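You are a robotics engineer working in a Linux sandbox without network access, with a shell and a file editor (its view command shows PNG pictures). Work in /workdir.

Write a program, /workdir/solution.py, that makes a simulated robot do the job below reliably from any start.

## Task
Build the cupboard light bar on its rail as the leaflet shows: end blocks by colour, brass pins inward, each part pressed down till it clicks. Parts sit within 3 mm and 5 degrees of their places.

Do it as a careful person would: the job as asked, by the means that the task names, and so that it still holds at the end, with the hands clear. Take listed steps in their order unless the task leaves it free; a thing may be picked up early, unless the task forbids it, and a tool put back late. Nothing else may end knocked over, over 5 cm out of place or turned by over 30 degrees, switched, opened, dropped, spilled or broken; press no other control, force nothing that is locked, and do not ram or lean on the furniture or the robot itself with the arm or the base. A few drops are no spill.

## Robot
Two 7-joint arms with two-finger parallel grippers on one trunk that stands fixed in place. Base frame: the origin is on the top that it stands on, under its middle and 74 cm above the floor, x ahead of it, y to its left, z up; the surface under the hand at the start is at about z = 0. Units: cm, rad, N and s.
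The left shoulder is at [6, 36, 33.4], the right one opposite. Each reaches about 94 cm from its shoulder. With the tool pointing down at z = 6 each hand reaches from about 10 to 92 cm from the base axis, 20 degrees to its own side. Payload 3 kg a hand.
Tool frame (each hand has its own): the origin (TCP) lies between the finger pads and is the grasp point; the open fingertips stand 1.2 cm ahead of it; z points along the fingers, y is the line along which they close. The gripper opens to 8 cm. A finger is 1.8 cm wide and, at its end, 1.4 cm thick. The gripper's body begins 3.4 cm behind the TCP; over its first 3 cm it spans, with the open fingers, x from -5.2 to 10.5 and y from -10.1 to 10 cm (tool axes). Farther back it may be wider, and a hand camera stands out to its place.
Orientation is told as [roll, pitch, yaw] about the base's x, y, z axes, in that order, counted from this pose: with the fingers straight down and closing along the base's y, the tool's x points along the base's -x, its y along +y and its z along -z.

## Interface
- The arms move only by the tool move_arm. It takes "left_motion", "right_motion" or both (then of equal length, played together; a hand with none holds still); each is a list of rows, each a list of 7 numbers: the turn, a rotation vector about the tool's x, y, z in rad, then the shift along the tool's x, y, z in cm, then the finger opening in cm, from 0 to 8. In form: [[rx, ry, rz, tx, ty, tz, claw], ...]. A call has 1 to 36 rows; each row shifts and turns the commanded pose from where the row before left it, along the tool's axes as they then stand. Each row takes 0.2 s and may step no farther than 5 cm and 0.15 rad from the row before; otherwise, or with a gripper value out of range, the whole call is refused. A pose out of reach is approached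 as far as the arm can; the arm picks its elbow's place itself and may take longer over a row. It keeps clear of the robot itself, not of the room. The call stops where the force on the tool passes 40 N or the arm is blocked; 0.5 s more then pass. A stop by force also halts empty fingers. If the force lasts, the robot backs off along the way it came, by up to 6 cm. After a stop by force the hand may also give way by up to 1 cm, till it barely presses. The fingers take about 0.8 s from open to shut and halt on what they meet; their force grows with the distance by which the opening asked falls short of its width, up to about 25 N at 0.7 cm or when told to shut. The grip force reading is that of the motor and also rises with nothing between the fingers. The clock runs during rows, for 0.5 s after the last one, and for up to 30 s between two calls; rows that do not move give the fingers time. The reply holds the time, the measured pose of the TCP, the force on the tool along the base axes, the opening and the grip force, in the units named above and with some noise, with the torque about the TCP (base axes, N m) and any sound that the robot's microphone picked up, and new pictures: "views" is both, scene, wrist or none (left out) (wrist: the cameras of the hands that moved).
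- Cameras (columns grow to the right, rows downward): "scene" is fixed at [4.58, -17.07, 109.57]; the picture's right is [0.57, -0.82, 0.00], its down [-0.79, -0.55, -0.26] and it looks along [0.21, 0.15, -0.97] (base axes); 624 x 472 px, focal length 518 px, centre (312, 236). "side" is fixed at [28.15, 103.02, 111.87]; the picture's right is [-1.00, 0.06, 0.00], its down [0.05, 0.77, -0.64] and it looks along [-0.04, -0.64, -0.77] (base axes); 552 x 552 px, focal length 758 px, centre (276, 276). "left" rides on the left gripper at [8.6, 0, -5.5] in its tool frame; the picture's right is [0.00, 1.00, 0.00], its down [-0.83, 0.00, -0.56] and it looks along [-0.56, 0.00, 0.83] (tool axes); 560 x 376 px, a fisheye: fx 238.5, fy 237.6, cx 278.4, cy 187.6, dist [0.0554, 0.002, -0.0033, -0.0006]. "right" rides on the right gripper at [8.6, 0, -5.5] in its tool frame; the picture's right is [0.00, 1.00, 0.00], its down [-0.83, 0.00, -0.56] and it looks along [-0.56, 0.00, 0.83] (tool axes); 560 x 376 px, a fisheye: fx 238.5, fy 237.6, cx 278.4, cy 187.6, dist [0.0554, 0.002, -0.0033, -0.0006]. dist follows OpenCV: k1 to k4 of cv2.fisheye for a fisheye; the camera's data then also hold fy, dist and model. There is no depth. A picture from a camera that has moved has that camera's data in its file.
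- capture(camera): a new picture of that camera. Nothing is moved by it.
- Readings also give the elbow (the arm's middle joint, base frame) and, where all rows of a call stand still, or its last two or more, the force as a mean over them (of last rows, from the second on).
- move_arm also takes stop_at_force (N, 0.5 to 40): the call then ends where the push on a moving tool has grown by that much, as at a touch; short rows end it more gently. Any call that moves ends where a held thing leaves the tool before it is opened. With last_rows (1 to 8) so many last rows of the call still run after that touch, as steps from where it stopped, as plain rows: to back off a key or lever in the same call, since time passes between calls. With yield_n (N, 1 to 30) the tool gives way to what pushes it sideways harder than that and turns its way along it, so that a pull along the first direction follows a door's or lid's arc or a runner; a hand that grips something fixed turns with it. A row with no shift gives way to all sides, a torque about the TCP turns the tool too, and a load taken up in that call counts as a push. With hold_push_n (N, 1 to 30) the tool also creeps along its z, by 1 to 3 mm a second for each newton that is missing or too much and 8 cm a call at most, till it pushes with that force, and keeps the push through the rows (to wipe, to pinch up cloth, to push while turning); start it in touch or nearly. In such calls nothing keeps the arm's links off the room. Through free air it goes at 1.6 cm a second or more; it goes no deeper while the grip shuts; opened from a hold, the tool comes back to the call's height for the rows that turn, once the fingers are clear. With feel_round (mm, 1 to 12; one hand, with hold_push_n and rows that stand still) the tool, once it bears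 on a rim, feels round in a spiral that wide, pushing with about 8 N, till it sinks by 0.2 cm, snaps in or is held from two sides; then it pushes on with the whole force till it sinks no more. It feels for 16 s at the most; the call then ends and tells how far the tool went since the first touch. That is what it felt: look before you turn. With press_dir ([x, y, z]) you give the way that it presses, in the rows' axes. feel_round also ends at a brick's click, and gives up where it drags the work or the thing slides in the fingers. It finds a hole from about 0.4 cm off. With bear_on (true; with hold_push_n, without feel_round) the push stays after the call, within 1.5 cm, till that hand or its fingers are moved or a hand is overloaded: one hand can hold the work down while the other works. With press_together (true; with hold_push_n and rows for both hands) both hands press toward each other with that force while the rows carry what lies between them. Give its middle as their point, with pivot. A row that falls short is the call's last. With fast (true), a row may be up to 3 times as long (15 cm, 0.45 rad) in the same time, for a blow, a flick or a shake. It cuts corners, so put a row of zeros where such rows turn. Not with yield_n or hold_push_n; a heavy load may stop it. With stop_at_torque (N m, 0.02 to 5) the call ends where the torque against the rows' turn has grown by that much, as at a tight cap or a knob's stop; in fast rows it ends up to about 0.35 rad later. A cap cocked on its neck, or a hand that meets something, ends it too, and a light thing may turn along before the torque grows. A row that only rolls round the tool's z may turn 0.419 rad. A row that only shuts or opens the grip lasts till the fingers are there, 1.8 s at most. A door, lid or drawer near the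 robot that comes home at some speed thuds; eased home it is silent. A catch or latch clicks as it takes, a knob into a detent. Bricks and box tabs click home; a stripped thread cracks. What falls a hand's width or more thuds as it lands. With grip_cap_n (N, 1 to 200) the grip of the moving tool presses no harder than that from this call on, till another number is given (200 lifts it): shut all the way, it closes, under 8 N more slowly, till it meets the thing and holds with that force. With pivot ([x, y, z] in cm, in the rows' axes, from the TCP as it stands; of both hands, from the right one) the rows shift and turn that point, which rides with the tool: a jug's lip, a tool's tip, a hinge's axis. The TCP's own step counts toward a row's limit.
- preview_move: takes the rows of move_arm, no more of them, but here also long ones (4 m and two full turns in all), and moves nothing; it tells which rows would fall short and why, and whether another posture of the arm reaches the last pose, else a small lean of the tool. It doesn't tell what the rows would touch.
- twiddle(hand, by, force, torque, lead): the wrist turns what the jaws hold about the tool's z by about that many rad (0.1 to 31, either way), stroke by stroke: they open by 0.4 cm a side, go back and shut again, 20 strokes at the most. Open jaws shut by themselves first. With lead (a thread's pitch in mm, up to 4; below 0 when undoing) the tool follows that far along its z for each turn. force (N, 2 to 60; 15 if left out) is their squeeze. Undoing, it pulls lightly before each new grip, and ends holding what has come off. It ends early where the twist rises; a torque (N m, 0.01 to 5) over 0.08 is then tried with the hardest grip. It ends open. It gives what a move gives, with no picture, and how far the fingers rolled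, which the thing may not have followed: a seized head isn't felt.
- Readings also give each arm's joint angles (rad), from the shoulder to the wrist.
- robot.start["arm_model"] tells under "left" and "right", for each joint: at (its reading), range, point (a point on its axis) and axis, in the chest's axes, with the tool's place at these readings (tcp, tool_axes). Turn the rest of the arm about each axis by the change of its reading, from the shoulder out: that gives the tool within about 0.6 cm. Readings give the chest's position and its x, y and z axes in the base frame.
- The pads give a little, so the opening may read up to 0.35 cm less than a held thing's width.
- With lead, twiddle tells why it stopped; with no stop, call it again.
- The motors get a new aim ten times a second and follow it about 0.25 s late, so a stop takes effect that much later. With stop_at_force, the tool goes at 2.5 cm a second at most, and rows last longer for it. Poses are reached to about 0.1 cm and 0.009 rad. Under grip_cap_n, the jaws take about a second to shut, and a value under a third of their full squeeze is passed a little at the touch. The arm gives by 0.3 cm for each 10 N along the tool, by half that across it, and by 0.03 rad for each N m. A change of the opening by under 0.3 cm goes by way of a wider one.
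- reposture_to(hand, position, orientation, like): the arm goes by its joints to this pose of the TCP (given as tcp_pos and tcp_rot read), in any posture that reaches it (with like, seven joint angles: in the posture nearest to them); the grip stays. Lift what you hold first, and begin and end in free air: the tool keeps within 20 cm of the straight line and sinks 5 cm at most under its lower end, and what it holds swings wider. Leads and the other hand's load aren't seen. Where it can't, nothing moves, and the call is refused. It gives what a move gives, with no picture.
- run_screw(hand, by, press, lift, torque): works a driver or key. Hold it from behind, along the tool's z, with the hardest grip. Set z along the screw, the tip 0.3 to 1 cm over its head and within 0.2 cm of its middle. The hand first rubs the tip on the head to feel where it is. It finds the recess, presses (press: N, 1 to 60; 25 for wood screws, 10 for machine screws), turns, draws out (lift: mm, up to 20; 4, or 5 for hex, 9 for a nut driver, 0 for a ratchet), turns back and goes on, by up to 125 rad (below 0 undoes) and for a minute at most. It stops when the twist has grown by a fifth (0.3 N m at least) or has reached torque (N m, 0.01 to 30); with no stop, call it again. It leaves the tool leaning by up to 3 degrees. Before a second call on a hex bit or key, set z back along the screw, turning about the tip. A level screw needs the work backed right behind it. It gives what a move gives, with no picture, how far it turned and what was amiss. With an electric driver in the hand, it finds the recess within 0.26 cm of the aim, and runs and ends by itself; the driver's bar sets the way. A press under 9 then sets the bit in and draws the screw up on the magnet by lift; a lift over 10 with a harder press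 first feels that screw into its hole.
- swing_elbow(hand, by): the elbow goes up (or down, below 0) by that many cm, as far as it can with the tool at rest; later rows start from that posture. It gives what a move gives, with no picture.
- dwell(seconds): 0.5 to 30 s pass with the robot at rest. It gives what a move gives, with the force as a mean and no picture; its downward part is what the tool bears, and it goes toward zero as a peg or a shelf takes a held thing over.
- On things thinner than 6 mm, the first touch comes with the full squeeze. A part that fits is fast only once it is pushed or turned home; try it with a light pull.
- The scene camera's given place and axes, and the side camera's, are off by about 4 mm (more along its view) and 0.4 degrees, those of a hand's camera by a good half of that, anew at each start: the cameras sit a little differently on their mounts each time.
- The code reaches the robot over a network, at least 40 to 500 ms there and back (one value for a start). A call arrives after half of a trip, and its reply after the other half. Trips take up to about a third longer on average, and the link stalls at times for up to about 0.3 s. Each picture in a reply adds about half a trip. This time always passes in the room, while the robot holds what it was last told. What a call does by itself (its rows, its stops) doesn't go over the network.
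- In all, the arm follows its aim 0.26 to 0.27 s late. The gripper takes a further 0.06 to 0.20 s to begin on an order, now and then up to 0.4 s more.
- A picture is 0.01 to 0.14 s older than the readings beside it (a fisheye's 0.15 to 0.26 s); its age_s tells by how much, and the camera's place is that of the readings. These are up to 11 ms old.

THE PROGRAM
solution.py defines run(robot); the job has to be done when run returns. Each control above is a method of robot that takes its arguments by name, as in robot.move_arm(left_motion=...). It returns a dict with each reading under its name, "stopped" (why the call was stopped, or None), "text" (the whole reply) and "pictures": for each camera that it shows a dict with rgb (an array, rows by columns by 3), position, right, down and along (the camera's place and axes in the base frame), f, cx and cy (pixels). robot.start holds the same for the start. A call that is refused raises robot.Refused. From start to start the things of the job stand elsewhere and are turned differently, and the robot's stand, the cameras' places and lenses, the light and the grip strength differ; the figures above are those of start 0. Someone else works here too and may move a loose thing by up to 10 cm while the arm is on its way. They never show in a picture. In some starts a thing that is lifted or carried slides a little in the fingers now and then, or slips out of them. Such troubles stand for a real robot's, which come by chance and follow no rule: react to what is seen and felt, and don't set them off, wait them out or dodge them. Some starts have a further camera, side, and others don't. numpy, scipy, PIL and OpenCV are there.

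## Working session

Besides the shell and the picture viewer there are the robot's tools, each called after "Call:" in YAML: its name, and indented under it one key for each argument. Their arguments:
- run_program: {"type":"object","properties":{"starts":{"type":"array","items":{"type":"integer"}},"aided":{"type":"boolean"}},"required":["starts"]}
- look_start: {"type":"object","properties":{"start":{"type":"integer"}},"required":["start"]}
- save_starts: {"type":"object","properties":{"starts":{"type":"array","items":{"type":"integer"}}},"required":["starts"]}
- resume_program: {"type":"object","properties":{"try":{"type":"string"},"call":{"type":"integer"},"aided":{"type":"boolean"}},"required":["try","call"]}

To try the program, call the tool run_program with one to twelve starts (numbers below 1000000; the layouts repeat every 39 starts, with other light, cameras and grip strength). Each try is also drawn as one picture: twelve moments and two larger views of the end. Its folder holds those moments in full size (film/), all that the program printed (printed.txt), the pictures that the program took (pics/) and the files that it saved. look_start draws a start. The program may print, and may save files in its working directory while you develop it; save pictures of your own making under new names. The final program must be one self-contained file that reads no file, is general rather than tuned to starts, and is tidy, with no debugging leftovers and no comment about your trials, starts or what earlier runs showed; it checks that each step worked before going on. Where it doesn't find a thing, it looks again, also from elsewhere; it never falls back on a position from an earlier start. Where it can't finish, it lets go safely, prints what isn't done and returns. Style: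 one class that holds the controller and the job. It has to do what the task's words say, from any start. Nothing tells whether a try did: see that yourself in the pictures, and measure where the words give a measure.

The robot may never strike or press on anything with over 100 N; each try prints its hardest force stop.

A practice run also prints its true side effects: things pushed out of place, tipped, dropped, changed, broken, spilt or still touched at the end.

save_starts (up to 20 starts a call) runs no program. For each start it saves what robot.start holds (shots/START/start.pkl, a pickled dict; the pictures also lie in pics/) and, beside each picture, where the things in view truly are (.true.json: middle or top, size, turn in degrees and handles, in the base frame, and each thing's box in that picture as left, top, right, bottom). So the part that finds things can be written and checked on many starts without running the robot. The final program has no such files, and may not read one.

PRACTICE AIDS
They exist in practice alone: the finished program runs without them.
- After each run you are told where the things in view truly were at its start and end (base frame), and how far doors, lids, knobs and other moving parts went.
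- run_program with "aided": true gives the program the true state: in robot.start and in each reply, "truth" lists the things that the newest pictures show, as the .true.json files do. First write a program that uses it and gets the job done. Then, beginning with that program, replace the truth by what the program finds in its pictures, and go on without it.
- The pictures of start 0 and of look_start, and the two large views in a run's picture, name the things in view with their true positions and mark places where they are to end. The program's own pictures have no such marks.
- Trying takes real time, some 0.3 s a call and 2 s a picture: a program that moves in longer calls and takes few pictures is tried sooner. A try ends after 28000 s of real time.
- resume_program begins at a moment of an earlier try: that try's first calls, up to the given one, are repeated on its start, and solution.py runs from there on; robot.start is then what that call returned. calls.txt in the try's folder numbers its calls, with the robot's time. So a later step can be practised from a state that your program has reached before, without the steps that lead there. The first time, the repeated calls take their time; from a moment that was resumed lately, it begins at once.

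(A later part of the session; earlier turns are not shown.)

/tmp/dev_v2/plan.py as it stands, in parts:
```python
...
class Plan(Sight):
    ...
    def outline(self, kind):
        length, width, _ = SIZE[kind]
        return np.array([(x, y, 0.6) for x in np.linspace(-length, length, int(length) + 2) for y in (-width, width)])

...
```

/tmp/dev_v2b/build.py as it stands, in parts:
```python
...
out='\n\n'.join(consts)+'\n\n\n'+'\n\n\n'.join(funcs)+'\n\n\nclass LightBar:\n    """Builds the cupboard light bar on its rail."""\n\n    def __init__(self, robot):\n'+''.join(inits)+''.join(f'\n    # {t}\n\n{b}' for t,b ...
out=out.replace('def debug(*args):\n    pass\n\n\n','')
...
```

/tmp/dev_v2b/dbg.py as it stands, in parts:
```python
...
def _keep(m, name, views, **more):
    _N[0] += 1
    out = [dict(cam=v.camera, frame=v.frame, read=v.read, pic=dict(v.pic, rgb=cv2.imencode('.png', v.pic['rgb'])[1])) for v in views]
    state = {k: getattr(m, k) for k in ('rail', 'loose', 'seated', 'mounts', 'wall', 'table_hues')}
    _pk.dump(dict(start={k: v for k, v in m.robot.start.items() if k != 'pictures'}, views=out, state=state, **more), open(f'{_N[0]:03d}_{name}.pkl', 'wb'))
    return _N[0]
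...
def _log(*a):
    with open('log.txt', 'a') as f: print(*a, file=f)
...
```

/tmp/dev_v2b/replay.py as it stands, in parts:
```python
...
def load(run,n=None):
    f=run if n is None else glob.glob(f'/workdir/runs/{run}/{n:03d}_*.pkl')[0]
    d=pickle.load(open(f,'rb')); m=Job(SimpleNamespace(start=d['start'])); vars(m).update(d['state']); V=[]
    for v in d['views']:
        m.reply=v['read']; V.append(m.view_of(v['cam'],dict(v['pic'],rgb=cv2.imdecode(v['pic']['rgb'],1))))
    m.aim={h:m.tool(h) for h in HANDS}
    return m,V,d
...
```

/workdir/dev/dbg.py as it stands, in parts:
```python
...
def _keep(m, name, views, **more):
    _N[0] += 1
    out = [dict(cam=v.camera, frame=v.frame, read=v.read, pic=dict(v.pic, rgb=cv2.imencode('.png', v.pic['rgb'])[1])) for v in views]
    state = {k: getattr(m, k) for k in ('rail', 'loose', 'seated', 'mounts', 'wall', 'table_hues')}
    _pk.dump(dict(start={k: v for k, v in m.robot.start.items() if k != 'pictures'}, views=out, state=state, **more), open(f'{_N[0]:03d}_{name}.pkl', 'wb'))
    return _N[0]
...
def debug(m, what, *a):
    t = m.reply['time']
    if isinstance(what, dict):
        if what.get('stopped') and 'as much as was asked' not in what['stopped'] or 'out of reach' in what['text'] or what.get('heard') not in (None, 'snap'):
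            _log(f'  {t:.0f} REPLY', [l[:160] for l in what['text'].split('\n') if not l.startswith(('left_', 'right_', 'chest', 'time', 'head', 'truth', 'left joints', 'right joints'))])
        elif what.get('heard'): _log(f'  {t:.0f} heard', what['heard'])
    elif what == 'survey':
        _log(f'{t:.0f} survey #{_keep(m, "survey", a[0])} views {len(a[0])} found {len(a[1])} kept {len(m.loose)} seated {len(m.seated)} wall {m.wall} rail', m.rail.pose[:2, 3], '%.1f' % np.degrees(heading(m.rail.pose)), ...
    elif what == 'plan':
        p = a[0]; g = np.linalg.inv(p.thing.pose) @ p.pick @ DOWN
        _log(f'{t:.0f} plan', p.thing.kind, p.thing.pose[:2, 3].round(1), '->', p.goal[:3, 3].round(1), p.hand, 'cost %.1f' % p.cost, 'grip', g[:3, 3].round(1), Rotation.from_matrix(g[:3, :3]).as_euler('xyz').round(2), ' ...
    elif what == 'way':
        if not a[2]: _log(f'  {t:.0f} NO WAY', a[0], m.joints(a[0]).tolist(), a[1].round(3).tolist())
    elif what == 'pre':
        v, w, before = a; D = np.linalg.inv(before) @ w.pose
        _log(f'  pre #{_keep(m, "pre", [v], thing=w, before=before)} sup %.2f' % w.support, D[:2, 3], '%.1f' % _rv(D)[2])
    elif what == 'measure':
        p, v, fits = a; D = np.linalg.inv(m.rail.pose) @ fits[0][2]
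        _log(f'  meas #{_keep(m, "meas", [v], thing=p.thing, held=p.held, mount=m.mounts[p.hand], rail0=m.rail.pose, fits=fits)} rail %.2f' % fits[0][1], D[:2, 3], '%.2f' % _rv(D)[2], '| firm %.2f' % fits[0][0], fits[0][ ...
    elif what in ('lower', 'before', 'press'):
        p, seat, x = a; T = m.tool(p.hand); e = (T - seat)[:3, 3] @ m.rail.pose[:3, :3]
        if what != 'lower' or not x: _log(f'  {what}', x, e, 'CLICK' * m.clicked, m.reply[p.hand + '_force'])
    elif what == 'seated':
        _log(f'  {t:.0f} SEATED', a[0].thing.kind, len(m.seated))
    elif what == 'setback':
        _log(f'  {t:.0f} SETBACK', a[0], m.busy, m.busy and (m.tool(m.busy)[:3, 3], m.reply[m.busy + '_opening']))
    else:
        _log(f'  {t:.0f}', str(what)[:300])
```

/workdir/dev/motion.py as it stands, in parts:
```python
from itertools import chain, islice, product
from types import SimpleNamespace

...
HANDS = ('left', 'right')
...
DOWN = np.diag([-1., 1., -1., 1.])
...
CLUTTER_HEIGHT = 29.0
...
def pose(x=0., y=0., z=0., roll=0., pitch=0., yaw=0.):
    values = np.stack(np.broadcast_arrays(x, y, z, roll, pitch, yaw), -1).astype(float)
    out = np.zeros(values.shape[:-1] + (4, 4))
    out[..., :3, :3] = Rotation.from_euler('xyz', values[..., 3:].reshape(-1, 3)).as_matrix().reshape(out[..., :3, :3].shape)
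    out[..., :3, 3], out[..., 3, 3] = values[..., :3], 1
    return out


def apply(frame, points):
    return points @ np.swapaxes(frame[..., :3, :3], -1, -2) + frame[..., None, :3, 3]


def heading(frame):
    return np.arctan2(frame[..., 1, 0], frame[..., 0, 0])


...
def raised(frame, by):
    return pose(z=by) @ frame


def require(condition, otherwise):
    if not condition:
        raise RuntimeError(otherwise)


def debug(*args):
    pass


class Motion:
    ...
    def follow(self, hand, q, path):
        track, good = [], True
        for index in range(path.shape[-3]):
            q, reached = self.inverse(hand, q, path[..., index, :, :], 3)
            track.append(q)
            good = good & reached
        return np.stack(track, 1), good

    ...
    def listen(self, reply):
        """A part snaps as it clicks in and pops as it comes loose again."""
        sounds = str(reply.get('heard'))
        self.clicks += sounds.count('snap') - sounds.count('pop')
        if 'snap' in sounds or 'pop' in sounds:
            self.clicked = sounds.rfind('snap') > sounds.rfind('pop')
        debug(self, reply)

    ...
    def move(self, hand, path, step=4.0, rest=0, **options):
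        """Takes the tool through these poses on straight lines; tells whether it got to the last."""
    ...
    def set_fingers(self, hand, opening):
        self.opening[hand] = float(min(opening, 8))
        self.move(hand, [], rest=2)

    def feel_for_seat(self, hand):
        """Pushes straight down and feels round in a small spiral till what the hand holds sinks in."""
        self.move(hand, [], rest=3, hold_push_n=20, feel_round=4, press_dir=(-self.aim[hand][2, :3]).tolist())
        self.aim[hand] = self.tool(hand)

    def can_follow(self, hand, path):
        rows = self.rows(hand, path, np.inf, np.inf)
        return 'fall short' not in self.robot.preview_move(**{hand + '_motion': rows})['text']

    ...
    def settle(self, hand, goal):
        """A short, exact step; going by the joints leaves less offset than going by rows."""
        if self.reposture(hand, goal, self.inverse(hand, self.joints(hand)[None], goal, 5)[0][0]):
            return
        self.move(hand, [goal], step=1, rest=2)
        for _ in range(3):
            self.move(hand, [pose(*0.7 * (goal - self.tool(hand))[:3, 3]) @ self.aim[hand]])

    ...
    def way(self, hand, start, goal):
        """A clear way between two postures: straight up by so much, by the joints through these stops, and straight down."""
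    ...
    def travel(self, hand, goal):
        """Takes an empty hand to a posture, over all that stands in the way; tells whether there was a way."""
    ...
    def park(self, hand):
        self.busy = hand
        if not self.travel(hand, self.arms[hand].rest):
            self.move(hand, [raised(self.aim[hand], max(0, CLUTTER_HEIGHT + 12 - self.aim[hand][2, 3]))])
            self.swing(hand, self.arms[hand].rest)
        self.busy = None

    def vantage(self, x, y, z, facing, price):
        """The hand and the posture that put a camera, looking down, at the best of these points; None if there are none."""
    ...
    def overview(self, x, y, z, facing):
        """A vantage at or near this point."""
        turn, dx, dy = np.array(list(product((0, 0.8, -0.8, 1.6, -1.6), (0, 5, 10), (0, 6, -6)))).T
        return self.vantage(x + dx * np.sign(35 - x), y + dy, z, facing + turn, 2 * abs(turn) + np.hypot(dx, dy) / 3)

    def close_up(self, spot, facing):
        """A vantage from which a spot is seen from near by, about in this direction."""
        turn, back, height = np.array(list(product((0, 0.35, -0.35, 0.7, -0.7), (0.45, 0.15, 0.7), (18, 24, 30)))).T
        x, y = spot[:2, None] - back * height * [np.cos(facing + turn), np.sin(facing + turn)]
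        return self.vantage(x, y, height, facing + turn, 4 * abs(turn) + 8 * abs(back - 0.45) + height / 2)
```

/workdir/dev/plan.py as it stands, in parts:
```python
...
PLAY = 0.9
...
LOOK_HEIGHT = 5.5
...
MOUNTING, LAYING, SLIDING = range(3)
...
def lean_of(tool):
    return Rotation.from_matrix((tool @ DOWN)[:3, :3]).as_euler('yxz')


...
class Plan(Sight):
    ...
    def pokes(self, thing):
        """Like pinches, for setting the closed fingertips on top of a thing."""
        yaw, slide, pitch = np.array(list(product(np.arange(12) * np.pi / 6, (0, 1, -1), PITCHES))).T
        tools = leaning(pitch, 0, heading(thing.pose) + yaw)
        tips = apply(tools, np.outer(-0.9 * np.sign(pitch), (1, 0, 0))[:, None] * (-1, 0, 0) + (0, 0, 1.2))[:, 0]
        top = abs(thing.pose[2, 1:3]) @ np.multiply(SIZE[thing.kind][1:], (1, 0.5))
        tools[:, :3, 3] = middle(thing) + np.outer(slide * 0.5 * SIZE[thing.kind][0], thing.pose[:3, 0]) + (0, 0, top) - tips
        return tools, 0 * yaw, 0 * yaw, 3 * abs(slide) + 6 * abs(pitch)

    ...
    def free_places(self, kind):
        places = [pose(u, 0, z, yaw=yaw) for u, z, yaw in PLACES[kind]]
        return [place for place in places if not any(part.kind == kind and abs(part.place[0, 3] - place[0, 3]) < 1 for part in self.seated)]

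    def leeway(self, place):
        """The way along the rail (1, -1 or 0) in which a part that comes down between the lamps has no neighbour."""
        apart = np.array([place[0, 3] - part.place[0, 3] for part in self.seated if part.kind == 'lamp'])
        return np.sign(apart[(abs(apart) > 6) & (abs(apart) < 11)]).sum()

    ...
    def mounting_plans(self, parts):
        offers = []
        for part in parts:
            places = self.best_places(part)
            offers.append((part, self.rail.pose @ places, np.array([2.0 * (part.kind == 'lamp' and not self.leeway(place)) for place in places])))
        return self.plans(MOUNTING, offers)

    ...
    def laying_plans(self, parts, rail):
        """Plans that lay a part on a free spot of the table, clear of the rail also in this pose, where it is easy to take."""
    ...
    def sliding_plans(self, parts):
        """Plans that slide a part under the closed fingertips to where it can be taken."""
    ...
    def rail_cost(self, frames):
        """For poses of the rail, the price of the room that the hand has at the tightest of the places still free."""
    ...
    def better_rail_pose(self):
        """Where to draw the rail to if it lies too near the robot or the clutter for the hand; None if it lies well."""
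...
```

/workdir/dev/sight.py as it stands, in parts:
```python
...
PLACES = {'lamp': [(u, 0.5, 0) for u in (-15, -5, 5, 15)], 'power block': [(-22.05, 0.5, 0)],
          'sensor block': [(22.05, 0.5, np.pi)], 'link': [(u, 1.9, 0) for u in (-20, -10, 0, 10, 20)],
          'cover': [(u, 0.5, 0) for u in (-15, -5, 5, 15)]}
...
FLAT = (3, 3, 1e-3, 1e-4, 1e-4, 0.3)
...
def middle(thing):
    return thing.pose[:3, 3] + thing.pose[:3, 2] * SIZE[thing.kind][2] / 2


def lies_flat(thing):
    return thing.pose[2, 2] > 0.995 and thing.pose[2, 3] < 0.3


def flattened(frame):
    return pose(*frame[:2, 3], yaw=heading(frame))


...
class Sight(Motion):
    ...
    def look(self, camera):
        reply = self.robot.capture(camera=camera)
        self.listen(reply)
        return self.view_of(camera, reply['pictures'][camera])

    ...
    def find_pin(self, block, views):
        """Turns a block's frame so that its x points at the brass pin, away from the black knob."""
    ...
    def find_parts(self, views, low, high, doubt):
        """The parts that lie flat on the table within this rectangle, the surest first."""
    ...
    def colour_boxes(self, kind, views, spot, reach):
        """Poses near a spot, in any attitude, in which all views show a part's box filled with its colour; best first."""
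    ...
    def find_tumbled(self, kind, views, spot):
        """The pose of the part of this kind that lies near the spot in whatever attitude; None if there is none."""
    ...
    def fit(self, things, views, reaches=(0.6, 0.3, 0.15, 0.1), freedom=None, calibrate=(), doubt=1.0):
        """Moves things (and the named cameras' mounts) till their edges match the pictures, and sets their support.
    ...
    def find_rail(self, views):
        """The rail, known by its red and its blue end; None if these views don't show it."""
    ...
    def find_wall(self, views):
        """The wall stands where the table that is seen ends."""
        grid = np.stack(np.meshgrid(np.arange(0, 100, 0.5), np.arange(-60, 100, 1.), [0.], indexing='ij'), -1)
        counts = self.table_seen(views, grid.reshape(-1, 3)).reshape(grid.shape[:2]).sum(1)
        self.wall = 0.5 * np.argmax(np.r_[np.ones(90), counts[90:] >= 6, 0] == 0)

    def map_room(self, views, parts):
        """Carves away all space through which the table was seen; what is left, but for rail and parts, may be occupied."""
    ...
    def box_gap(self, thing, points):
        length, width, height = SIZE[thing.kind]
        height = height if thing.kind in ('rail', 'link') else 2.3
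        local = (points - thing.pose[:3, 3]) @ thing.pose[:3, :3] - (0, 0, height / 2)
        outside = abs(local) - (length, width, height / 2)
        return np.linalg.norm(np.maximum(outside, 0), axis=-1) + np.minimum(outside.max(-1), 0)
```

```bash
cd /workdir/dev; grep -n "hold_push\|stop_at" exp3.py | head -20
python - <<'E'
s=open('plan.py').read()
s=s.replace("""        tips = apply(tools, np.outer(-0.9 * np.sign(pitch), (1, 0, 0))[:, None] * (-1, 0, 0) + (0, 0, 1.2))[:, 0]
""","""        tips = 1.2 * tools[:, :3, 2] - 0.9 * np.sign(pitch)[:, None] * tools[:, :3, 0]
""")
open('plan.py','w').write(s)
s=open('motion.py').read()
s=s.replace("from itertools import chain, islice, product\n","from contextlib import suppress\nfrom heapq import merge\nfrom itertools import chain, islice, product\n")
s=s.replace("""        if 'snap' in sounds or 'pop' in sounds:
            self.clicked = sounds.rfind('snap') > sounds.rfind('pop')
""","""        self.clicked |= 'snap' in sounds
""")
s=s.replace('''def require(condition''','''def backed(tool, by):
    """The tool drawn upward in the plane of its fingers."""
    return pose(*by * ((0, 0, 1) - tool[2, 1] * tool[:3, 1])) @ tool


def require(condition''')
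s=s.replace('''    def feel_for_seat(self, hand):
        """Pushes straight down and feels round in a small spiral till what the hand holds sinks in."""
        self.move(hand, [], rest=3, hold_push_n=20, feel_round=4, press_dir=(-self.aim[hand][2, :3]).tolist())
        self.aim[hand] = self.tool(hand)
''','''    def bear_down(self, hand, force, path=(), **options):
        """Pushes straight down with this force, also along a path."""
        self.move(hand, path, hold_push_n=force, press_dir=(-self.aim[hand][2, :3]).tolist(), **options)
        self.aim[hand] = self.tool(hand)
''')
open('motion.py','w').write(s)
E
cat > job.py <<'E'
from plan import *
#--
# How far above its seat a part first meets what it goes into or over.
ENTRY = {'lamp': 0.6, 'power block': 0.6, 'sensor block': 0.6, 'link': 0.8, 'cover': 1.4}
RAIL_KNOWN = (0.3, 0.3, 1e-3, 1e-4, 1e-4, 0.02)
TUMBLED = (0.3, 0.3, 0.3, 0.02, 0.02, 0.02)
HELD_FIRMLY = (0.3, 0.1, 0.005, 0.002, 0.002, 0.006)
HELD_ANYHOW = (0.6, 0.1, 0.4, 0.004, 0.2, 0.006)
PRESS_FORCE = 12
MOST_STEPS = 80
MOST_SETBACKS = 16


class Job(Plan):
    def __init__(self, robot):
        super().__init__(robot)
        self.lost = []
        self.stale = True
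        self.rail_goal = None
        self.carried = None
        self.faults = []

    def gaze(self, vantages):
        """Pictures from those of these vantages to which there is a way."""
        views = []
        for hand, q in sorted(filter(None, vantages), key=lambda vantage: vantage[0] != (self.busy or 'left')):
            if self.travel(hand, q):
                self.set_fingers(hand, 8)
                views.append(self.look(hand))
        return views

    def survey(self):
        """Finds the rail, the loose parts and all that stands in the way."""
        for hand in HANDS:
            self.park(hand)
            self.set_fingers(hand, 8)
        views = [self.look(camera) for camera in ('scene',) + HANDS]
        self.find_wall(views)
        rail = self.find_rail(views)
        for x in (15, 35):
            if rail is None:
                views += self.gaze(self.overview(x, y, 42, 0) for y in (65, 35, 5, -25))
                rail = self.find_rail(views)
        require(rail, 'the rail is not in sight')
        first = self.rail is None
        x, y = rail.pose[:2, 3] + (0 if first else self.random.uniform(-3, 3, 2))
        rows = ((-10, 0, (36, 12, -12, -34)), (6, -np.pi / 2, (40, 14)), (6, np.pi / 2, (-14, -38)), (24, np.pi, (34, 0, -32)))
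        views += self.gaze(self.overview(x + dx, y + dy, CLUTTER_HEIGHT + 7, facing) for dx, facing, column in rows for dy in column)
        doubt = 1 if first else 0.1
        self.fit([rail], views, (1.0, 0.6, 0.3), calibrate=('scene',), doubt=doubt)
        moved = first or abs(apply(rail.pose, outline('rail')) - apply(self.rail.pose, outline('rail'))).max() > 2
        self.rail = rail
        self.find_wall(views)
        self.take_stock(self.find_parts(views, (0, y - 55), (self.wall, y + 55), doubt), views)
        if moved:
            self.rail_goal = self.better_rail_pose()
        self.stale = False
        debug(self, 'survey', views)

    def take_stock(self, found, views):
        """Tells which of the parts found are those known before, seeks the others from near by, and maps the room."""
        known = [part for part in self.loose if lies_flat(part) and part.doubts < 2]
        self.lost += [part for part in self.loose if not lies_flat(part) or part.doubts >= 2]
        self.loose = []
        pairs = sorted((np.linalg.norm(middle(old) - middle(new)), i, j) for i, old in enumerate(known) for j, new in enumerate(found) if old.kind == new.kind)
        known, found = dict(enumerate(known)), dict(enumerate(found))
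        for distance, i, j in pairs:
            if distance < 12 and i in known and j in found:
                self.loose.append(known.pop(i))
                self.loose[-1].pose = found.pop(j).pose
        sought, self.lost, close = self.lost + list(known.values()), [], []
        if sought:
            self.map_room(views, self.loose)
            close = [view for part in sought for view in self.seek(part, views)]
        for part in found.values():
            wanted = len(self.free_places(part.kind)) - sum(other.kind == part.kind for other in self.loose)
            if wanted > 0 and all(self.box_gap(other, middle(part)) > 0.1 for other in self.loose):
                vars(part).update(refusals=[], detours=0, doubts=0)
                self.loose.append(part)
        self.lost = [part for part in self.lost if sum(other.kind == part.kind for other in self.loose) < len(self.free_places(part.kind))]
        self.map_room(views + close, self.loose)

    def seek(self, part, views):
        """Looks from four sides for a part that may lie anyhow near where it last was; returns the pictures taken."""
        spots, taken = self.colour_boxes(part.kind, views, middle(part), 14)[:, :3, 3], []
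        for spot in [spots[0], *spots[np.linalg.norm(spots - spots[0], axis=1) > 4][:1]]:
            close = self.gaze(self.close_up(spot, facing) for facing in (np.arange(4) + self.random.uniform(-0.3, 0.3)) * np.pi / 2)
            taken += close
            found = self.find_tumbled(part.kind, close, spot) if close else None
            if found is not None:
                part.pose, part.doubts = found, 0
                place = self.nearest_place(part.kind, found)
                self.loose.append(part)
                if self.clicks > len(self.seated) and abs(self.rail.pose @ place - found).max() < 0.3:
                    self.count_seated(part, place)
                return taken
        self.lost.append(part)
        return taken

    def lose(self, part):
        """Notes that a part has to be sought near its last pose."""
        self.loose = [other for other in self.loose if other is not part]
        self.lost += [part] * (part is not self.rail)
        self.stale = True

    def count_seated(self, part, place):
        part.place = place
        self.loose = [other for other in self.loose if other is not part]
        self.seated.append(part)

    def approach(self, plans):
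        """Takes a hand over a thing, by the first of these plans that the arm can follow; returns that plan, if any."""
        tried = []
        for plan in islice(plans, 40):
            if len(tried) < 8 and not any(other.hand == plan.hand and abs(other.posture - plan.posture).max() < 0.25 for other in tried):
                debug(self, 'plan', plan)
                if self.travel(plan.hand, plan.posture) and self.can_follow(plan.hand, [plan.pick, *plan.route, plan.drop]):
                    self.set_fingers(plan.hand, plan.opening)
                    return plan
                debug(self, 'plan fails')
                self.shunned.append((plan.hand, plan.pick))
                tried.append(plan)

    def check_place(self, plan):
        """Looks at the thing under the hand, which must still be where it was, and corrects the pick."""
        thing, view = plan.thing, self.look(plan.hand)
        seen = SimpleNamespace(kind=thing.kind, pose=thing.pose)
        self.fit([seen], [view], (0.6, 0.3, 0.15, 0.1), [RAIL_KNOWN if thing is self.rail else FLAT if lies_flat(thing) else TUMBLED])
        self.find_pin(seen, [view] * int(lies_flat(thing)))
        debug(self, 'pre', view, seen, thing.pose)
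        change = seen.pose @ np.linalg.inv(thing.pose)
        if seen.support < 0.55 - 0.1 * (not lies_flat(thing)) or np.linalg.norm(middle(seen) - middle(thing)) > 1 or abs(heading(change)) > 0.2:
            thing.doubts = getattr(thing, 'doubts', 0) + 1
            raise RuntimeError(f'the {thing.kind} is not where it was')
        thing.pose, plan.pick = seen.pose, flattened(change) @ plan.pick

    def take(self, plan):
        hand, pick = plan.hand, plan.pick
        require(self.move(hand, [backed(pick, 2.6)], step=1, rest=1), 'the hand did not get to the part')
        self.settle(hand, backed(pick, 2.2))
        require(self.move(hand, [backed(pick, 0.2)], step=0.35, stop_at_force=7), 'the fingers met something')
        self.settle(hand, pick)
        plan.held = pose(*(np.linalg.inv(self.tool(hand)) @ pick)[:3, 3] * (1, 0, 1)) @ plan.held
        self.carried = plan
        self.set_fingers(hand, 0)
        self.check_grip(plan)

    def check_grip(self, plan):
        require(-0.45 < self.reply[plan.hand + '_opening'] - plan.width < plan.opening - plan.width - 0.6, f'the {plan.thing.kind} is not in the hand')

    def carry(self, plan, route):
        arrived = self.move(plan.hand, route[:1], step=1.5) and self.move(plan.hand, route[1:], rest=2)
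        self.check_grip(plan)
        require(arrived, f'the {plan.thing.kind} did not get there')

    def release(self, hand):
        self.set_fingers(hand, self.reply[hand + '_opening'] + PLAY)
        self.carried = None
        self.move(hand, [raised(self.aim[hand], LOOK_HEIGHT)], step=1.5)

    def lay_down(self, plan, goal):
        """Lowers a part till it touches and lets go; one that was not flat all the way has to be found again."""
        hand, part = plan.hand, plan.thing
        if self.move(hand, [raised(goal, 1.5)], step=1, stop_at_force=6):
            self.move(hand, [raised(goal, -0.5)], step=0.2, stop_at_force=3)
        flat, part.pose = lies_flat(part), self.tool(hand) @ plan.held
        if flat and lies_flat(part) and self.reply[hand + '_opening'] > 0.5:
            part.pose = flattened(part.pose)
        else:
            self.lose(part)
        self.release(hand)

    def poke(self, plan, force):
        """Sets the closed fingertips on a thing, with this force."""
        require(self.move(plan.hand, [raised(plan.pick, 1.6)], step=1, rest=1), 'the hand did not get to the part')
        require(not self.move(plan.hand, [raised(plan.pick, -1)], step=0.15, stop_at_force=force), f'the {plan.thing.kind} was not felt')

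    def slide(self, plan):
        hand, part = plan.hand, plan.thing
        self.lose(part)
        self.poke(plan, 3)
        self.bear_down(hand, 5, [pose(*(plan.route[-1] - plan.route[0])[:3, 3]) @ self.aim[hand]], step=0.4)
        part.pose = plan.drop @ plan.held
        self.move(hand, [raised(self.aim[hand], LOOK_HEIGHT)], step=1.5)

    def drag_rail(self, plan):
        self.take(plan)
        self.stale = True
        self.move(plan.hand, [plan.drop], step=0.3, stop_at_force=15)
        self.rail.pose = flattened(self.tool(plan.hand) @ plan.held)
        self.release(plan.hand)

    def measure(self, plan):
        """Finds the rail and the held part in one picture, so that the camera's own errors cancel.
        Returns the part's pose in the tool's frame; None if it can't be made out."""
        hand, part = plan.hand, SimpleNamespace(kind=plan.thing.kind)
        view, tool, mount, rail = self.look(hand), self.tool(hand), self.mounts[hand], self.rail.pose
        fits = []
        for freedom, reach, doubt in ((HELD_FIRMLY, 0.3, 0), (HELD_ANYHOW, 0.8, 0.2)):
            part.pose = tool @ plan.held
            self.fit([self.rail], [view], (0.8, 0.4), [RAIL_KNOWN])
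            self.fit([self.rail, part], [view], (reach, reach / 2, 0.15, 0.1), [RAIL_KNOWN, freedom], (hand,), 0.3)
            fits.append((part.support - doubt, self.rail.support, self.rail.pose, np.linalg.inv(tool @ plan.held) @ part.pose))
            self.mounts[hand], self.rail.pose = mount, rail
        support, rail_support, rail, slid = max(fits, key=lambda fit: fit[0])
        debug(self, 'measure', plan, view, fits, part)
        require(rail_support > 0.4, 'the rail is not where it was')
        self.rail.pose = rail
        if abs(slid[0, 3]) < 0.25:
            slid[0, 3] *= 0.6
        return plan.held @ slid if support > 0.4 and abs(slid[2, 0]) < 0.25 else None

    def press_home(self, plan, place):
        """Lines the part up by sight and presses it down; tells whether it clicked into its seat."""
        hand, kind, entry = plan.hand, plan.thing.kind, ENTRY[plan.thing.kind] + 0.2
        self.clicked = False
        for attempt in range(3):
            held = self.measure(plan)
            require(held is not None, f'the {kind} has shifted in the hand')
            aside = pose(0.15 * self.leeway(place) * (attempt == 0 and kind not in ('link', 'cover')))
            seat = self.rail.pose @ aside @ place @ np.linalg.inv(held)
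            self.settle(hand, raised(seat, max(self.tool(hand)[2, 3] - seat[2, 3], entry)))
            if attempt == 0:
                free = self.move(hand, [raised(seat, entry)], step=0.3, stop_at_force=4)
                debug(self, 'lower', plan, seat, free)
                self.move(hand, [] if free else [raised(self.aim[hand], 0.2)], rest=1)
                continue
            debug(self, 'before', plan, seat, None)
            self.move(hand, [raised(seat, -1.2)], step=0.1, stop_at_force=PRESS_FORCE)
            debug(self, 'press', plan, seat, 12)
            if not self.clicked and kind != 'cover':
                self.bear_down(hand, 20, rest=3, feel_round=4)
                debug(self, 'press', plan, seat, 'feel')
            down = self.tool(hand)[2, 3] - seat[2, 3] < 0.3
            if self.clicked and down:
                return True
            self.check_grip(plan)
            self.move(hand, [raised(self.aim[hand], entry)], step=0.3, rest=2)
            if down and kind == 'cover':
                break
        return False

    def mount(self, plan):
        """Presses the held part into its place. A cover that goes right down without a click is tried in the next place."""
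        part, drop = plan.thing, plan.drop
        for _ in self.free_places(part.kind):
            place = self.nearest_place(part.kind, drop @ plan.held)
            if self.press_home(plan, place):
                self.count_seated(part, place)
                self.release(plan.hand)
                debug(self, 'seated', plan)
                return self.secure(part)
            print(f'The {part.kind} did not click in at {place[0, 3]:.0f} cm along the rail.')
            part.refusals.append(round(place[0, 3]))
            part.doubts += part.kind != 'cover'
            onward = self.onward(plan) if part.kind == 'cover' else None
            if not onward:
                break
            plan.route, drop = np.concatenate([plan.route, onward.route]), onward.drop
            self.carry(plan, onward.route)
        self.stale |= part.doubts >= 2
        self.let_go()

    def secure(self, part):
        """If a joint was heard to come loose, presses the parts round this one down till it has clicked again."""
        for other in sorted(self.seated, key=lambda other: abs(other.place[0, 3] - part.place[0, 3]))[:7]:
            plan = self.clicks < len(self.seated) and self.approach(self.plans(SLIDING, [(other, (self.rail.pose @ other.place)[None], 0)]))
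            if plan:
                self.poke(plan, PRESS_FORCE)
                self.move(plan.hand, [raised(plan.pick, LOOK_HEIGHT)], step=1.5)
        if self.clicks < len(self.seated):
            self.faults.append(f'a joint near a {part.kind} may be loose')
        self.clicks = len(self.seated)

    def carry_out(self, plans):
        plan = self.approach(plans)
        require(plan, 'there is no way to the next part')
        self.shunned.append((plan.hand, plan.pick))
        self.check_place(plan)
        if plan.thing is self.rail:
            self.drag_rail(plan)
        elif plan.purpose == SLIDING:
            plan.thing.detours += 1
            self.slide(plan)
        else:
            self.take(plan)
            self.carry(plan, plan.route)
            if plan.purpose == MOUNTING:
                self.mount(plan)
            else:
                plan.thing.detours += 1
                self.lay_down(plan, plan.drop)
        self.shunned.pop()

    def room_plans(self):
        """Plans that clear the rail's way, or else draw it to where the hand can work on it."""
        goal = SimpleNamespace(kind='rail', pose=self.rail_goal)
        for part in self.loose:
            if self.box_gap(goal, apply(part.pose, outline(part.kind))).min() < 1.4 and part.detours < 3:
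                return self.laying_plans([part], goal)
        self.rail_goal = None
        return self.plans(SLIDING, [(self.rail, goal.pose[None], 0)])

    def detour_plans(self, parts):
        return merge(self.laying_plans(parts, self.rail), self.sliding_plans(parts), key=lambda plan: plan.cost)

    def part_plans(self, kind):
        """Plans that mount a part of this kind or, if that is awkward, first move it to a better spot."""
        parts = [part for part in self.loose if part.kind == kind and lies_flat(part)]
        require(parts, f'no {kind} lies ready')
        plans = self.mounting_plans(parts)
        best = next(plans, None)
        if best is None:
            return self.detour_plans(parts)
        plans = chain([best], plans)
        return merge(plans, self.detour_plans([best.thing]), key=lambda plan: plan.cost) if best.cost > 12 and best.thing.detours < 2 else plans

    def next_step(self):
        """Sets right a part that has tumbled, makes room at the rail, or goes on with the leaflet's steps."""
        tumbled = sorted((part for part in self.loose if not lies_flat(part)), key=lambda part: -middle(part)[2])
        for plans in chain((self.detour_plans([part]) for part in tumbled), (self.room_plans() for _ in range(self.rail_goal is not None))):
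            best = next(plans, None)
            if best:
                return self.carry_out(chain([best], plans))
        self.rail_goal = None
        self.carry_out(self.part_plans(self.missing()[0]))

    def let_go(self):
        """Puts what the hand holds back where it came from and gets the hand clear."""
        plan, hand = self.carried, self.busy
        if plan and plan.thing is self.rail:
            self.release(hand)
        elif plan and self.reply[hand + '_opening'] > 0.5:
            nearest = np.linalg.norm((plan.route - self.tool(hand))[:, :2], axis=(1, 2)).argmin()
            if self.move(hand, [raised(self.aim[hand], plan.route[nearest, 2, 3] - self.aim[hand][2, 3])], step=1):
                self.move(hand, plan.route[nearest::-1])
            if self.reply[hand + '_opening'] > 0.5:
                self.lay_down(plan, raised(self.aim[hand], plan.pick[2, 3] - self.aim[hand][2, 3]))
        if self.carried:
            plan.thing.pose, self.carried = self.tool(hand) @ plan.held, None
            self.lose(plan.thing)
        if hand and self.aim[hand][2, 3] < 7:
            self.move(hand, [raised(self.aim[hand], LOOK_HEIGHT)], step=1.5)

    def missing(self):
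        return [kind for kind in PLACES for _ in self.free_places(kind)]

    def run(self):
        setbacks, troubles = [], (RuntimeError, ValueError, self.robot.Refused)
        for _ in range(MOST_STEPS):
            if not self.missing() or len(setbacks) >= MOST_SETBACKS or setbacks and setbacks.count(setbacks[-1]) >= 4:
                break
            try:
                if self.stale:
                    self.let_go()
                    self.survey()
                if self.missing():
                    self.next_step()
            except troubles as trouble:
                print(f'Setback: {trouble}.')
                debug(self, 'setback', trouble)
                setbacks.append((str(trouble), len(self.seated)))
                self.stale = True
        with suppress(*troubles):
            self.let_go()
        for hand in HANDS:
            with suppress(*troubles):
                self.park(hand)
        undone = [f'a {kind} is not mounted' for kind in self.missing()] + self.faults
        print('Not done: ' + '; '.join(undone) + '.' if undone else 'The light bar is built.')
E
python - <<'E'
s=open('plan.py').read()
s=s.replace('''    def leeway(self, place):''','''    def nearest_place(self, kind, frame):
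        """The free place, in the rail's frame, that is nearest to a part in this pose."""
        places = [place @ pose(yaw=flip) for place in self.free_places(kind) for flip in (0, np.pi)[:1 if 'block' in kind else 2]]
        return min(places, key=lambda place: np.linalg.norm(self.rail.pose @ place - frame))

    def leeway(self, place):''')
open('plan.py','w').write(s)
s=open('dbg.py').read()
s=s.replace("""views {len(a[0])} found {len(a[1])} kept {len(m.loose)}""","""views {len(a[0])} loose {len(m.loose)} lost {len(m.lost)}""")
s=s.replace("""('rail', 'loose', 'seated', 'mounts', 'wall', 'table_hues')""","""('rail', 'loose', 'lost', 'seated', 'mounts', 'wall', 'table_hues')""")
s=s.replace("""_log(f'{t:.0f} plan', p.thing.kind, p.thing.pose[:2, 3].round(1), '->', p.goal[:3, 3].round(1), p.hand,""","""_log(f'{t:.0f}', ('MOUNT', 'LAY', 'SLIDE')[p.purpose], p.thing.kind, p.thing.pose[:2, 3].round(1), '->', (p.drop @ p.held)[:3, 3].round(1), '' if lies_flat(p.thing) else 'up %s -> %s' % (p.thing.pose[2, :3], (p.drop @ p.held)[2, :3]), p.hand,""")
s=s.replace("Rotation.from_matrix(g[:3, :3]).as_euler('xyz').round(2)","lean_of(p.pick)[:2].round(2), lean_of(p.drop)[:2].round(2)")
s=s.replace("p, v, fits = a;","p, v, fits, part = a;").replace("thing=p.thing, held=p.held","thing=part, held=p.held")
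s=s.replace("""    elif what == 'seated':""","""    elif what == 'tumbled':
        v, best, spot = a
        _log(f'  {t:.0f} tumbled #{_keep(m, "tumb", v, thing=best, spot=spot)}', best.kind, 'views', len(v), 'spot', spot, 'middle', middle(best), 'up', best.pose[2, :3], 'yaw %.0f' % np.degrees(heading(best.pose)), 'sup %.2f ev %d' % (best.support, best.evidence))
    elif what == 'seated':""")
s=s.replace("""len(m.seated))
    elif what == 'setback':
""","""len(m.seated), '' if m.clicks == len(m.seated) else f'CLICKS {m.clicks}')
    elif what == 'setback':
        if not isinstance(a[0], RuntimeError): _log(__import__('traceback').format_exc())
""")
open('dbg.py','w').write(s)
E
cat > tplan.py <<'E'
"""Plans whole jobs on saved surveys, without the robot."""
import os,pickle,sys,time,glob
from replay import *
def prepared(n):
    fs=sorted(glob.glob(f'/workdir/runs/*_start{n}/001_survey.pkl'))
    fs=[f for f in fs if int(f.split('/')[3][:3])<15]
    f=f'/tmp/prep{n}.pkl'
    if fs:
        d=pickle.load(open(fs[-1],'rb')); m=Job(SimpleNamespace(start=d['start']))
        if not os.path.exists(f) or os.path.getmtime(f)<os.path.getmtime(fs[-1]):
            m,V,d=load(fs[-1]); m.map_room(V,m.loose)
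            pickle.dump({k:getattr(m,k) for k in('rail','loose','wall','field','corner')},open(f,'wb'))
    else:
        d=util.survey(n); m=Job(SimpleNamespace(start=d['start']))
    vars(m).update(pickle.load(open(f,'rb'))); m.reply=d['views'][0]['read']; m.aim={h:m.tool(h) for h in HANDS}
    for p in m.loose: vars(p).update(refusals=[],detours=0,doubts=0)
    return m
def show(p,t0):
    g=np.linalg.inv(p.thing.pose)@p.pick@DOWN
    print('  ',('MOUNT','LAY','SLIDE')[p.purpose],p.thing.kind,p.thing.pose[:2,3].round(0),'->',(p.drop@p.held)[:2,3].round(0),'' if lies_flat(p.thing) else 'up %s -> %s'%(p.thing.pose[2,:3],(p.drop@p.held)[2,:3]),p.hand,'cost %.1f'%p.cost,'grip',g[:3,3].round(1),lean_of(p.pick)[:2].round(2),lean_of(p.drop)[:2].round(2),'q',p.posture.round(1),'%.1fs'%(time.time()-t0))
def go(m,p,Q):
    h=p.hand; m.opening[h]=p.opening
    if m.busy not in(None,h) and not m.way(m.busy,Q[m.busy],m.arms[m.busy].rest): print('   NO WAY to park',m.busy,Q[m.busy])
    for o in HANDS:
        if o!=h: Q[o]=m.arms[o].rest
    w=m.way(h,Q[h],p.posture)
    if not w: print('   NO WAY',h,Q[h],p.posture); return False
    Q[h]=m.follow(h,p.posture[None],np.array([p.pick,*p.route,p.drop,raised(p.drop,3),raised(p.drop,5.5)]))[0][0,-1]; m.busy=h
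    return True
if __name__=='__main__':
  for n in map(int,sys.argv[1:]):
    m=prepared(n); print(n,len(m.loose),'rail cost',m.rail_cost(m.rail.pose[None])); Q={h:m.arms[h].rest for h in HANDS}; T0=time.time()
    m.rail_goal=m.better_rail_pose()
    def carry_out(plans):
        p=next((p for p in islice(plans,8) if go(m,p,Q)),None); require(p,'no way')
        if p.purpose!=MOUNTING or p.cost>10: show(p,t0)
        if p.purpose==MOUNTING: m.count_seated(p.thing,m.nearest_place(p.thing.kind,p.drop@p.held))
        else: p.thing.pose=flattened(p.drop@p.held); p.thing.detours=getattr(p.thing,'detours',0)+1
    m.carry_out=carry_out
    for _ in range(30):
        if not m.missing(): break
        t0=time.time()
        try: m.next_step()
        except RuntimeError as e:
            k=m.missing()[0]; print('  CANNOT',e,k,[x.pose[:2,3].round(1) for x in m.loose if x.kind==k]); break
    print('  %.0f s'%(time.time()-T0),m.missing(),flush=True)
E
python build.py; ls /tmp/prep*.pkl | wc -l; (timeout 550 python tplan.py 1 4 5 8 > /tmp/p1.txt 2>&1 &  timeout 550 python tplan.py 10 14 16 23 > /tmp/p2.txt 2>&1; wait); cat /tmp/p1.txt /tmp/p2.txt
```

```text
81:            b.go(h,[([*q,zs-0.3],R,0)],step=0.1,stop_at_force=6,tag='#')
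88:            b.go(h,[([*tgt,zs-1.0],R,0)],step=0.1,stop_at_force=25,tag='hard')
1570 lines
8
1 15 rail cost [0.]
   SLIDE link [21. 34.] -> [29. 34.]  right cost 40.4 grip [ 0.9 -0.3  2.9] [0.85 0.  ] [0.85 0.  ] q [1.2 0.8 0.2 1.7 1.5 0.5 1. ] 2.1s
   LAY link [29. 34.] -> [ 36. -17.]  right cost 10.5 grip [0. 0. 2.] [-0.2  0. ] [-0.2  0. ] q [ 1.3  0.8 -0.1  1.5  0.2  0.6 -0.4] 5.1s
   LAY cover [44.  4.] -> [36. -9.]  right cost 3.4 grip [ 0.  -0.   2.2] [0. 0.] [-0.  0.] q [ 0.8  0.4  0.   2.2 -0.   0.5  0.8] 4.3s
  43 s []
4 14 rail cost [0.]
   SLIDE sensor block [ 37. -25.] -> [ 41. -21.]  left cost 8.8 grip [ 0.  -0.   2.6] [0. 0.] [0. 0.] q [ 1.1  0.7  0.   1.7 -0.   0.7 -0.6] 4.3s
  CANNOT no link lies ready link []
  22 s ['link', 'cover', 'cover', 'cover', 'cover']
5 15 rail cost [0.]
   SLIDE sensor block [ 19. -22.] -> [ 22. -14.]  left cost 10.3 grip [ 0.3 -0.6  2.8] [-0.2  0. ] [-0.2  0. ] q [ 1.2  0.5  0.1  2.1  0.2  0.3 -0.9] 6.5s
   MOUNT link [ 56. -25.] -> [29. -5.]  left cost 10.0 grip [-0.4 -0.   1.8] [0. 0.] [-0.  0.] q [ 0.9  1.2 -0.   0.9  0.   1.1  1.6] 2.2s
   SLIDE link [36. 40.] -> [43. 37.]  left cost 11.3 grip [-0.  -0.1  2.9] [0.7 0. ] [0.7 0. ] q [ 0.3  0.1 -0.1  2.7 -0.7  0.9 -0.3] 2.1s
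  CANNOT no way link [array([11.3, 25. ])]
  27 s ['link', 'cover', 'cover', 'cover', 'cover']
8 15 rail cost [0.]
   SLIDE lamp [ 9. 21.] -> [14. 15.]  right cost 12.5 grip [-0.   0.4  2.8] [-0.38  0.  ] [-0.38  0.  ] q [ 0.7  0.6  0.7  2.3 -0.4  0.2 -0.7] 5.1s
   MOUNT sensor block [ 36. -24.] -> [ 28. -17.]  left cost 10.2 grip [0.6 0.  1.8] [0. 0.] [-0. -0.] q [ 1.5  0.8 -0.4  1.7  0.4  0.8  1.6] 2.1s
   LAY link [48.  6.] -> [36. 14.]  left cost 7.5 grip [-0.  -0.   1.8] [0. 0.] [-0.  0.] q [ 0.5  0.4  0.1  2.3 -0.1  0.4  0.3] 3.9s
   SLIDE link [21. 33.] -> [21. 25.]  right cost 17.7 grip [ 0.2 -0.3  2.9] [0.85 0.  ] [0.85 0.  ] q [1.2 0.7 0.2 1.8 1.5 0.5 0.9] 1.9s
   MOUNT cover [55. 40.] -> [28. 21.]  left cost 11.4 grip [ 1.  -0.   2.4] [0.25 0.  ] [0.25 0.  ] q [ 0.7  0.5 -0.7  2.3  0.3  0.7 -0.7] 1.1s
  39 s []
10 15 rail cost [0.52]
  CANNOT no way lamp [array([17.2, 44.6])]
  7 s ['lamp', 'power block', 'sensor block', 'link', 'link', 'link', 'link', 'link', 'cover', 'cover', 'cover', 'cover']
14 15 rail cost [0.]
  CANNOT no way lamp [array([18.1, 35.1])]
  8 s ['lamp', 'power block', 'sensor block', 'link', 'link', 'link', 'link', 'link', 'cover', 'cover', 'cover', 'cover']
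16 15 rail cost [3.85]
   SLIDE rail [20.  5.] -> [23.  2.]  right cost 1.2 grip [-0.  -0.   1.4] [0. 0.] [-0.  0.] q [ 1.2  0.2 -0.   2.6  0.   0.3 -0.3] 1.4s
   SLIDE lamp [37. 41.] -> [45. 38.]  left cost 11.4 grip [-0.1 -0.   2.9] [0.7 0. ] [0.7 0. ] q [ 0.2  0.1 -0.2  2.7 -0.7  0.9 -0.3] 8.2s
   LAY power block [47. 22.] -> [ 30. -14.]  left cost 4.9 grip [-0.  -0.   1.8] [0. 0.] [-0.  0.] q [ 0.3  0.2 -0.   2.6 -0.   0.3  0.4] 8.7s
   SLIDE link [ 42. -25.] -> [ 42. -17.]  right cost 8.7 grip [-0.3 -0.5  2.8] [0.25 0.  ] [0.25 0.  ] q [ 0.5  0.1 -0.2  2.7 -0.3  0.5 -0.5] 4.9s
  CANNOT no way link [array([17.3, 34. ]), array([59.8, 34.4])]
  41 s ['link', 'link', 'cover', 'cover', 'cover', 'cover']
23 15 rail cost [10.47]
   LAY cover [28. 26.] -> [32. 20.]  right cost 3.6 grip [0.  0.  2.2] [0. 0.] [0. 0.] q [ 1.3  0.7 -0.1  1.8  0.1  0.7 -2.3] 2.1s
   LAY link [30. 36.] -> [36. 46.]  left cost 13.1 grip [0. 0. 2.] [0.25 0.  ] [0.25 0.  ] q [ 1.9  0.5 -1.6  3.   1.   0.8 -0.6] 5.9s
   LAY link [26. 43.] -> [36. 40.]  right cost 14.5 grip [-0.   0.2  2. ] [-0.2  -0.15] [-0.2  -0.15] q [ 1.1  1.2  0.4  0.9 -0.2  0.9 -1.6] 8.2s
   SLIDE rail [20. 20.] -> [23. 19.]  right cost 1.5 grip [ 0.  -0.   1.4] [0. 0.] [-0. -0.] q [ 1.3  0.5  0.1  2.1 -0.1  0.5 -0.2] 1.0s
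   SLIDE lamp [46. 40.] -> [49. 48.]  left cost 17.7 grip [-2.1 -0.2  2.8] [-0.38  0.  ] [-0.38  0.  ] q [-0.1  0.2  0.1  2.7  1.9  0.1 -2.2] 5.0s
   SLIDE lamp [49. 48.] -> [48. 50.]  left cost 7.0 grip [0.  0.  2.6] [0. 0.] [0. 0.] q [ 0.4  0.3 -0.6  2.5  0.4  0.4 -2. ] 10.2s
   MOUNT lamp [48. 50.] -> [25. 23.]  left cost 14.9 grip [-1.5 -0.   2. ] [-0.2  0. ] [-0.2  0. ] q [-0.5  0.2  0.2  2.7  0.2 -0.  -0.4] 2.6s
   SLIDE lamp [27. 53.] -> [32. 51.]  left cost 26.4 grip [-0.2  0.3  2.9] [0.85 0.  ] [0.85 0.  ] q [-0.1  0.  -0.2  3.  -1.4  0.9 -0.2] 1.6s
   SLIDE lamp [32. 51.] -> [35. 50.]  left cost 23.2 grip [-0.2  0.3  2.9] [0.85 0.  ] [0.85 0.  ] q [-0.4  0.1  0.2  2.8 -1.2  0.9 -0.3] 1.4s
   SLIDE lamp [35. 50.] -> [32. 51.]  left cost 23.2 grip [-0.2  0.3  2.9] [0.85 0.  ] [0.85 0.  ] q [-0.4  0.1  0.3  2.8 -1.2  1.  -0.3] 1.5s
   SLIDE lamp [32. 51.] -> [35. 50.]  left cost 23.2 grip [-0.2  0.3  2.9] [0.85 0.  ] [0.85 0.  ] q [-0.4  0.1  0.2  2.8 -1.2  0.9 -0.3] 1.4s
   SLIDE lamp [35. 50.] -> [32. 51.]  left cost 23.2 grip [-0.2  0.3  2.9] [0.85 0.  ] [0.85 0.  ] q [-0.4  0.1  0.3  2.8 -1.2  1.  -0.3] 1.8s
   SLIDE lamp [32. 51.] -> [35. 50.]  left cost 23.2 grip [-0.2  0.3  2.9] [0.85 0.  ] [0.85 0.  ] q [-0.4  0.1  0.2  2.8 -1.2  0.9 -0.3] 1.5s
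   SLIDE lamp [35. 50.] -> [32. 51.]  left cost 23.2 grip [-0.2  0.3  2.9] [0.85 0.  ] [0.85 0.  ] q [-0.4  0.1  0.3  2.8 -1.2  1.  -0.3] 1.8s
   SLIDE lamp [32. 51.] -> [35. 50.]  left cost 23.2 grip [-0.2  0.3  2.9] [0.85 0.  ] [0.85 0.  ] q [-0.4  0.1  0.2  2.8 -1.2  0.9 -0.3] 1.7s
   SLIDE lamp [35. 50.] -> [32. 51.]  left cost 23.2 grip [-0.2  0.3  2.9] [0.85 0.  ] [0.85 0.  ] q [-0.4  0.1  0.3  2.8 -1.2  1.  -0.3] 2.3s
   SLIDE lamp [32. 51.] -> [35. 50.]  left cost 23.2 grip [-0.2  0.3  2.9] [0.85 0.  ] [0.85 0.  ] q [-0.4  0.1  0.2  2.8 -1.2  0.9 -0.3] 2.0s
   SLIDE lamp [35. 50.] -> [32. 51.]  left cost 23.2 grip [-0.2  0.3  2.9] [0.85 0.  ] [0.85 0.  ] q [-0.4  0.1  0.3  2.8 -1.2  1.  -0.3] 1.9s
   SLIDE lamp [32. 51.] -> [35. 50.]  left cost 23.2 grip [-0.2  0.3  2.9] [0.85 0.  ] [0.85 0.  ] q [-0.4  0.1  0.2  2.8 -1.2  0.9 -0.3] 2.0s
   SLIDE lamp [35. 50.] -> [32. 51.]  left cost 23.2 grip [-0.2  0.3  2.9] [0.85 0.  ] [0.85 0.  ] q [-0.4  0.1  0.3  2.8 -1.2  1.  -0.3] 1.7s
   SLIDE lamp [32. 51.] -> [35. 50.]  left cost 23.2 grip [-0.2  0.3  2.9] [0.85 0.  ] [0.85 0.  ] q [-0.4  0.1  0.2  2.8 -1.2  0.9 -0.3] 1.5s
   SLIDE lamp [35. 50.] -> [32. 51.]  left cost 23.2 grip [-0.2  0.3  2.9] [0.85 0.  ] [0.85 0.  ] q [-0.4  0.1  0.3  2.8 -1.2  1.  -0.3] 1.7s
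   SLIDE lamp [32. 51.] -> [35. 50.]  left cost 23.2 grip [-0.2  0.3  2.9] [0.85 0.  ] [0.85 0.  ] q [-0.4  0.1  0.2  2.8 -1.2  0.9 -0.3] 1.7s
   SLIDE lamp [35. 50.] -> [32. 51.]  left cost 23.2 grip [-0.2  0.3  2.9] [0.85 0.  ] [0.85 0.  ] q [-0.4  0.1  0.3  2.8 -1.2  1.  -0.3] 1.7s
   SLIDE lamp [32. 51.] -> [35. 50.]  left cost 23.2 grip [-0.2  0.3  2.9] [0.85 0.  ] [0.85 0.  ] q [-0.4  0.1  0.2  2.8 -1.2  0.9 -0.3] 1.7s
   SLIDE lamp [35. 50.] -> [32. 51.]  left cost 23.2 grip [-0.2  0.3  2.9] [0.85 0.  ] [0.85 0.  ] q [-0.4  0.1  0.3  2.8 -1.2  1.  -0.3] 2.0s
   SLIDE lamp [32. 51.] -> [35. 50.]  left cost 23.2 grip [-0.2  0.3  2.9] [0.85 0.  ] [0.85 0.  ] q [-0.4  0.1  0.2  2.8 -1.2  0.9 -0.3] 1.7s
   SLIDE lamp [35. 50.] -> [32. 51.]  left cost 23.2 grip [-0.2  0.3  2.9] [0.85 0.  ] [0.85 0.  ] q [-0.4  0.1  0.3  2.8 -1.2  1.  -0.3] 1.6s
  75 s ['lamp', 'power block', 'sensor block', 'link', 'link', 'link', 'link', 'link', 'cover', 'cover', 'cover', 'cover']
```

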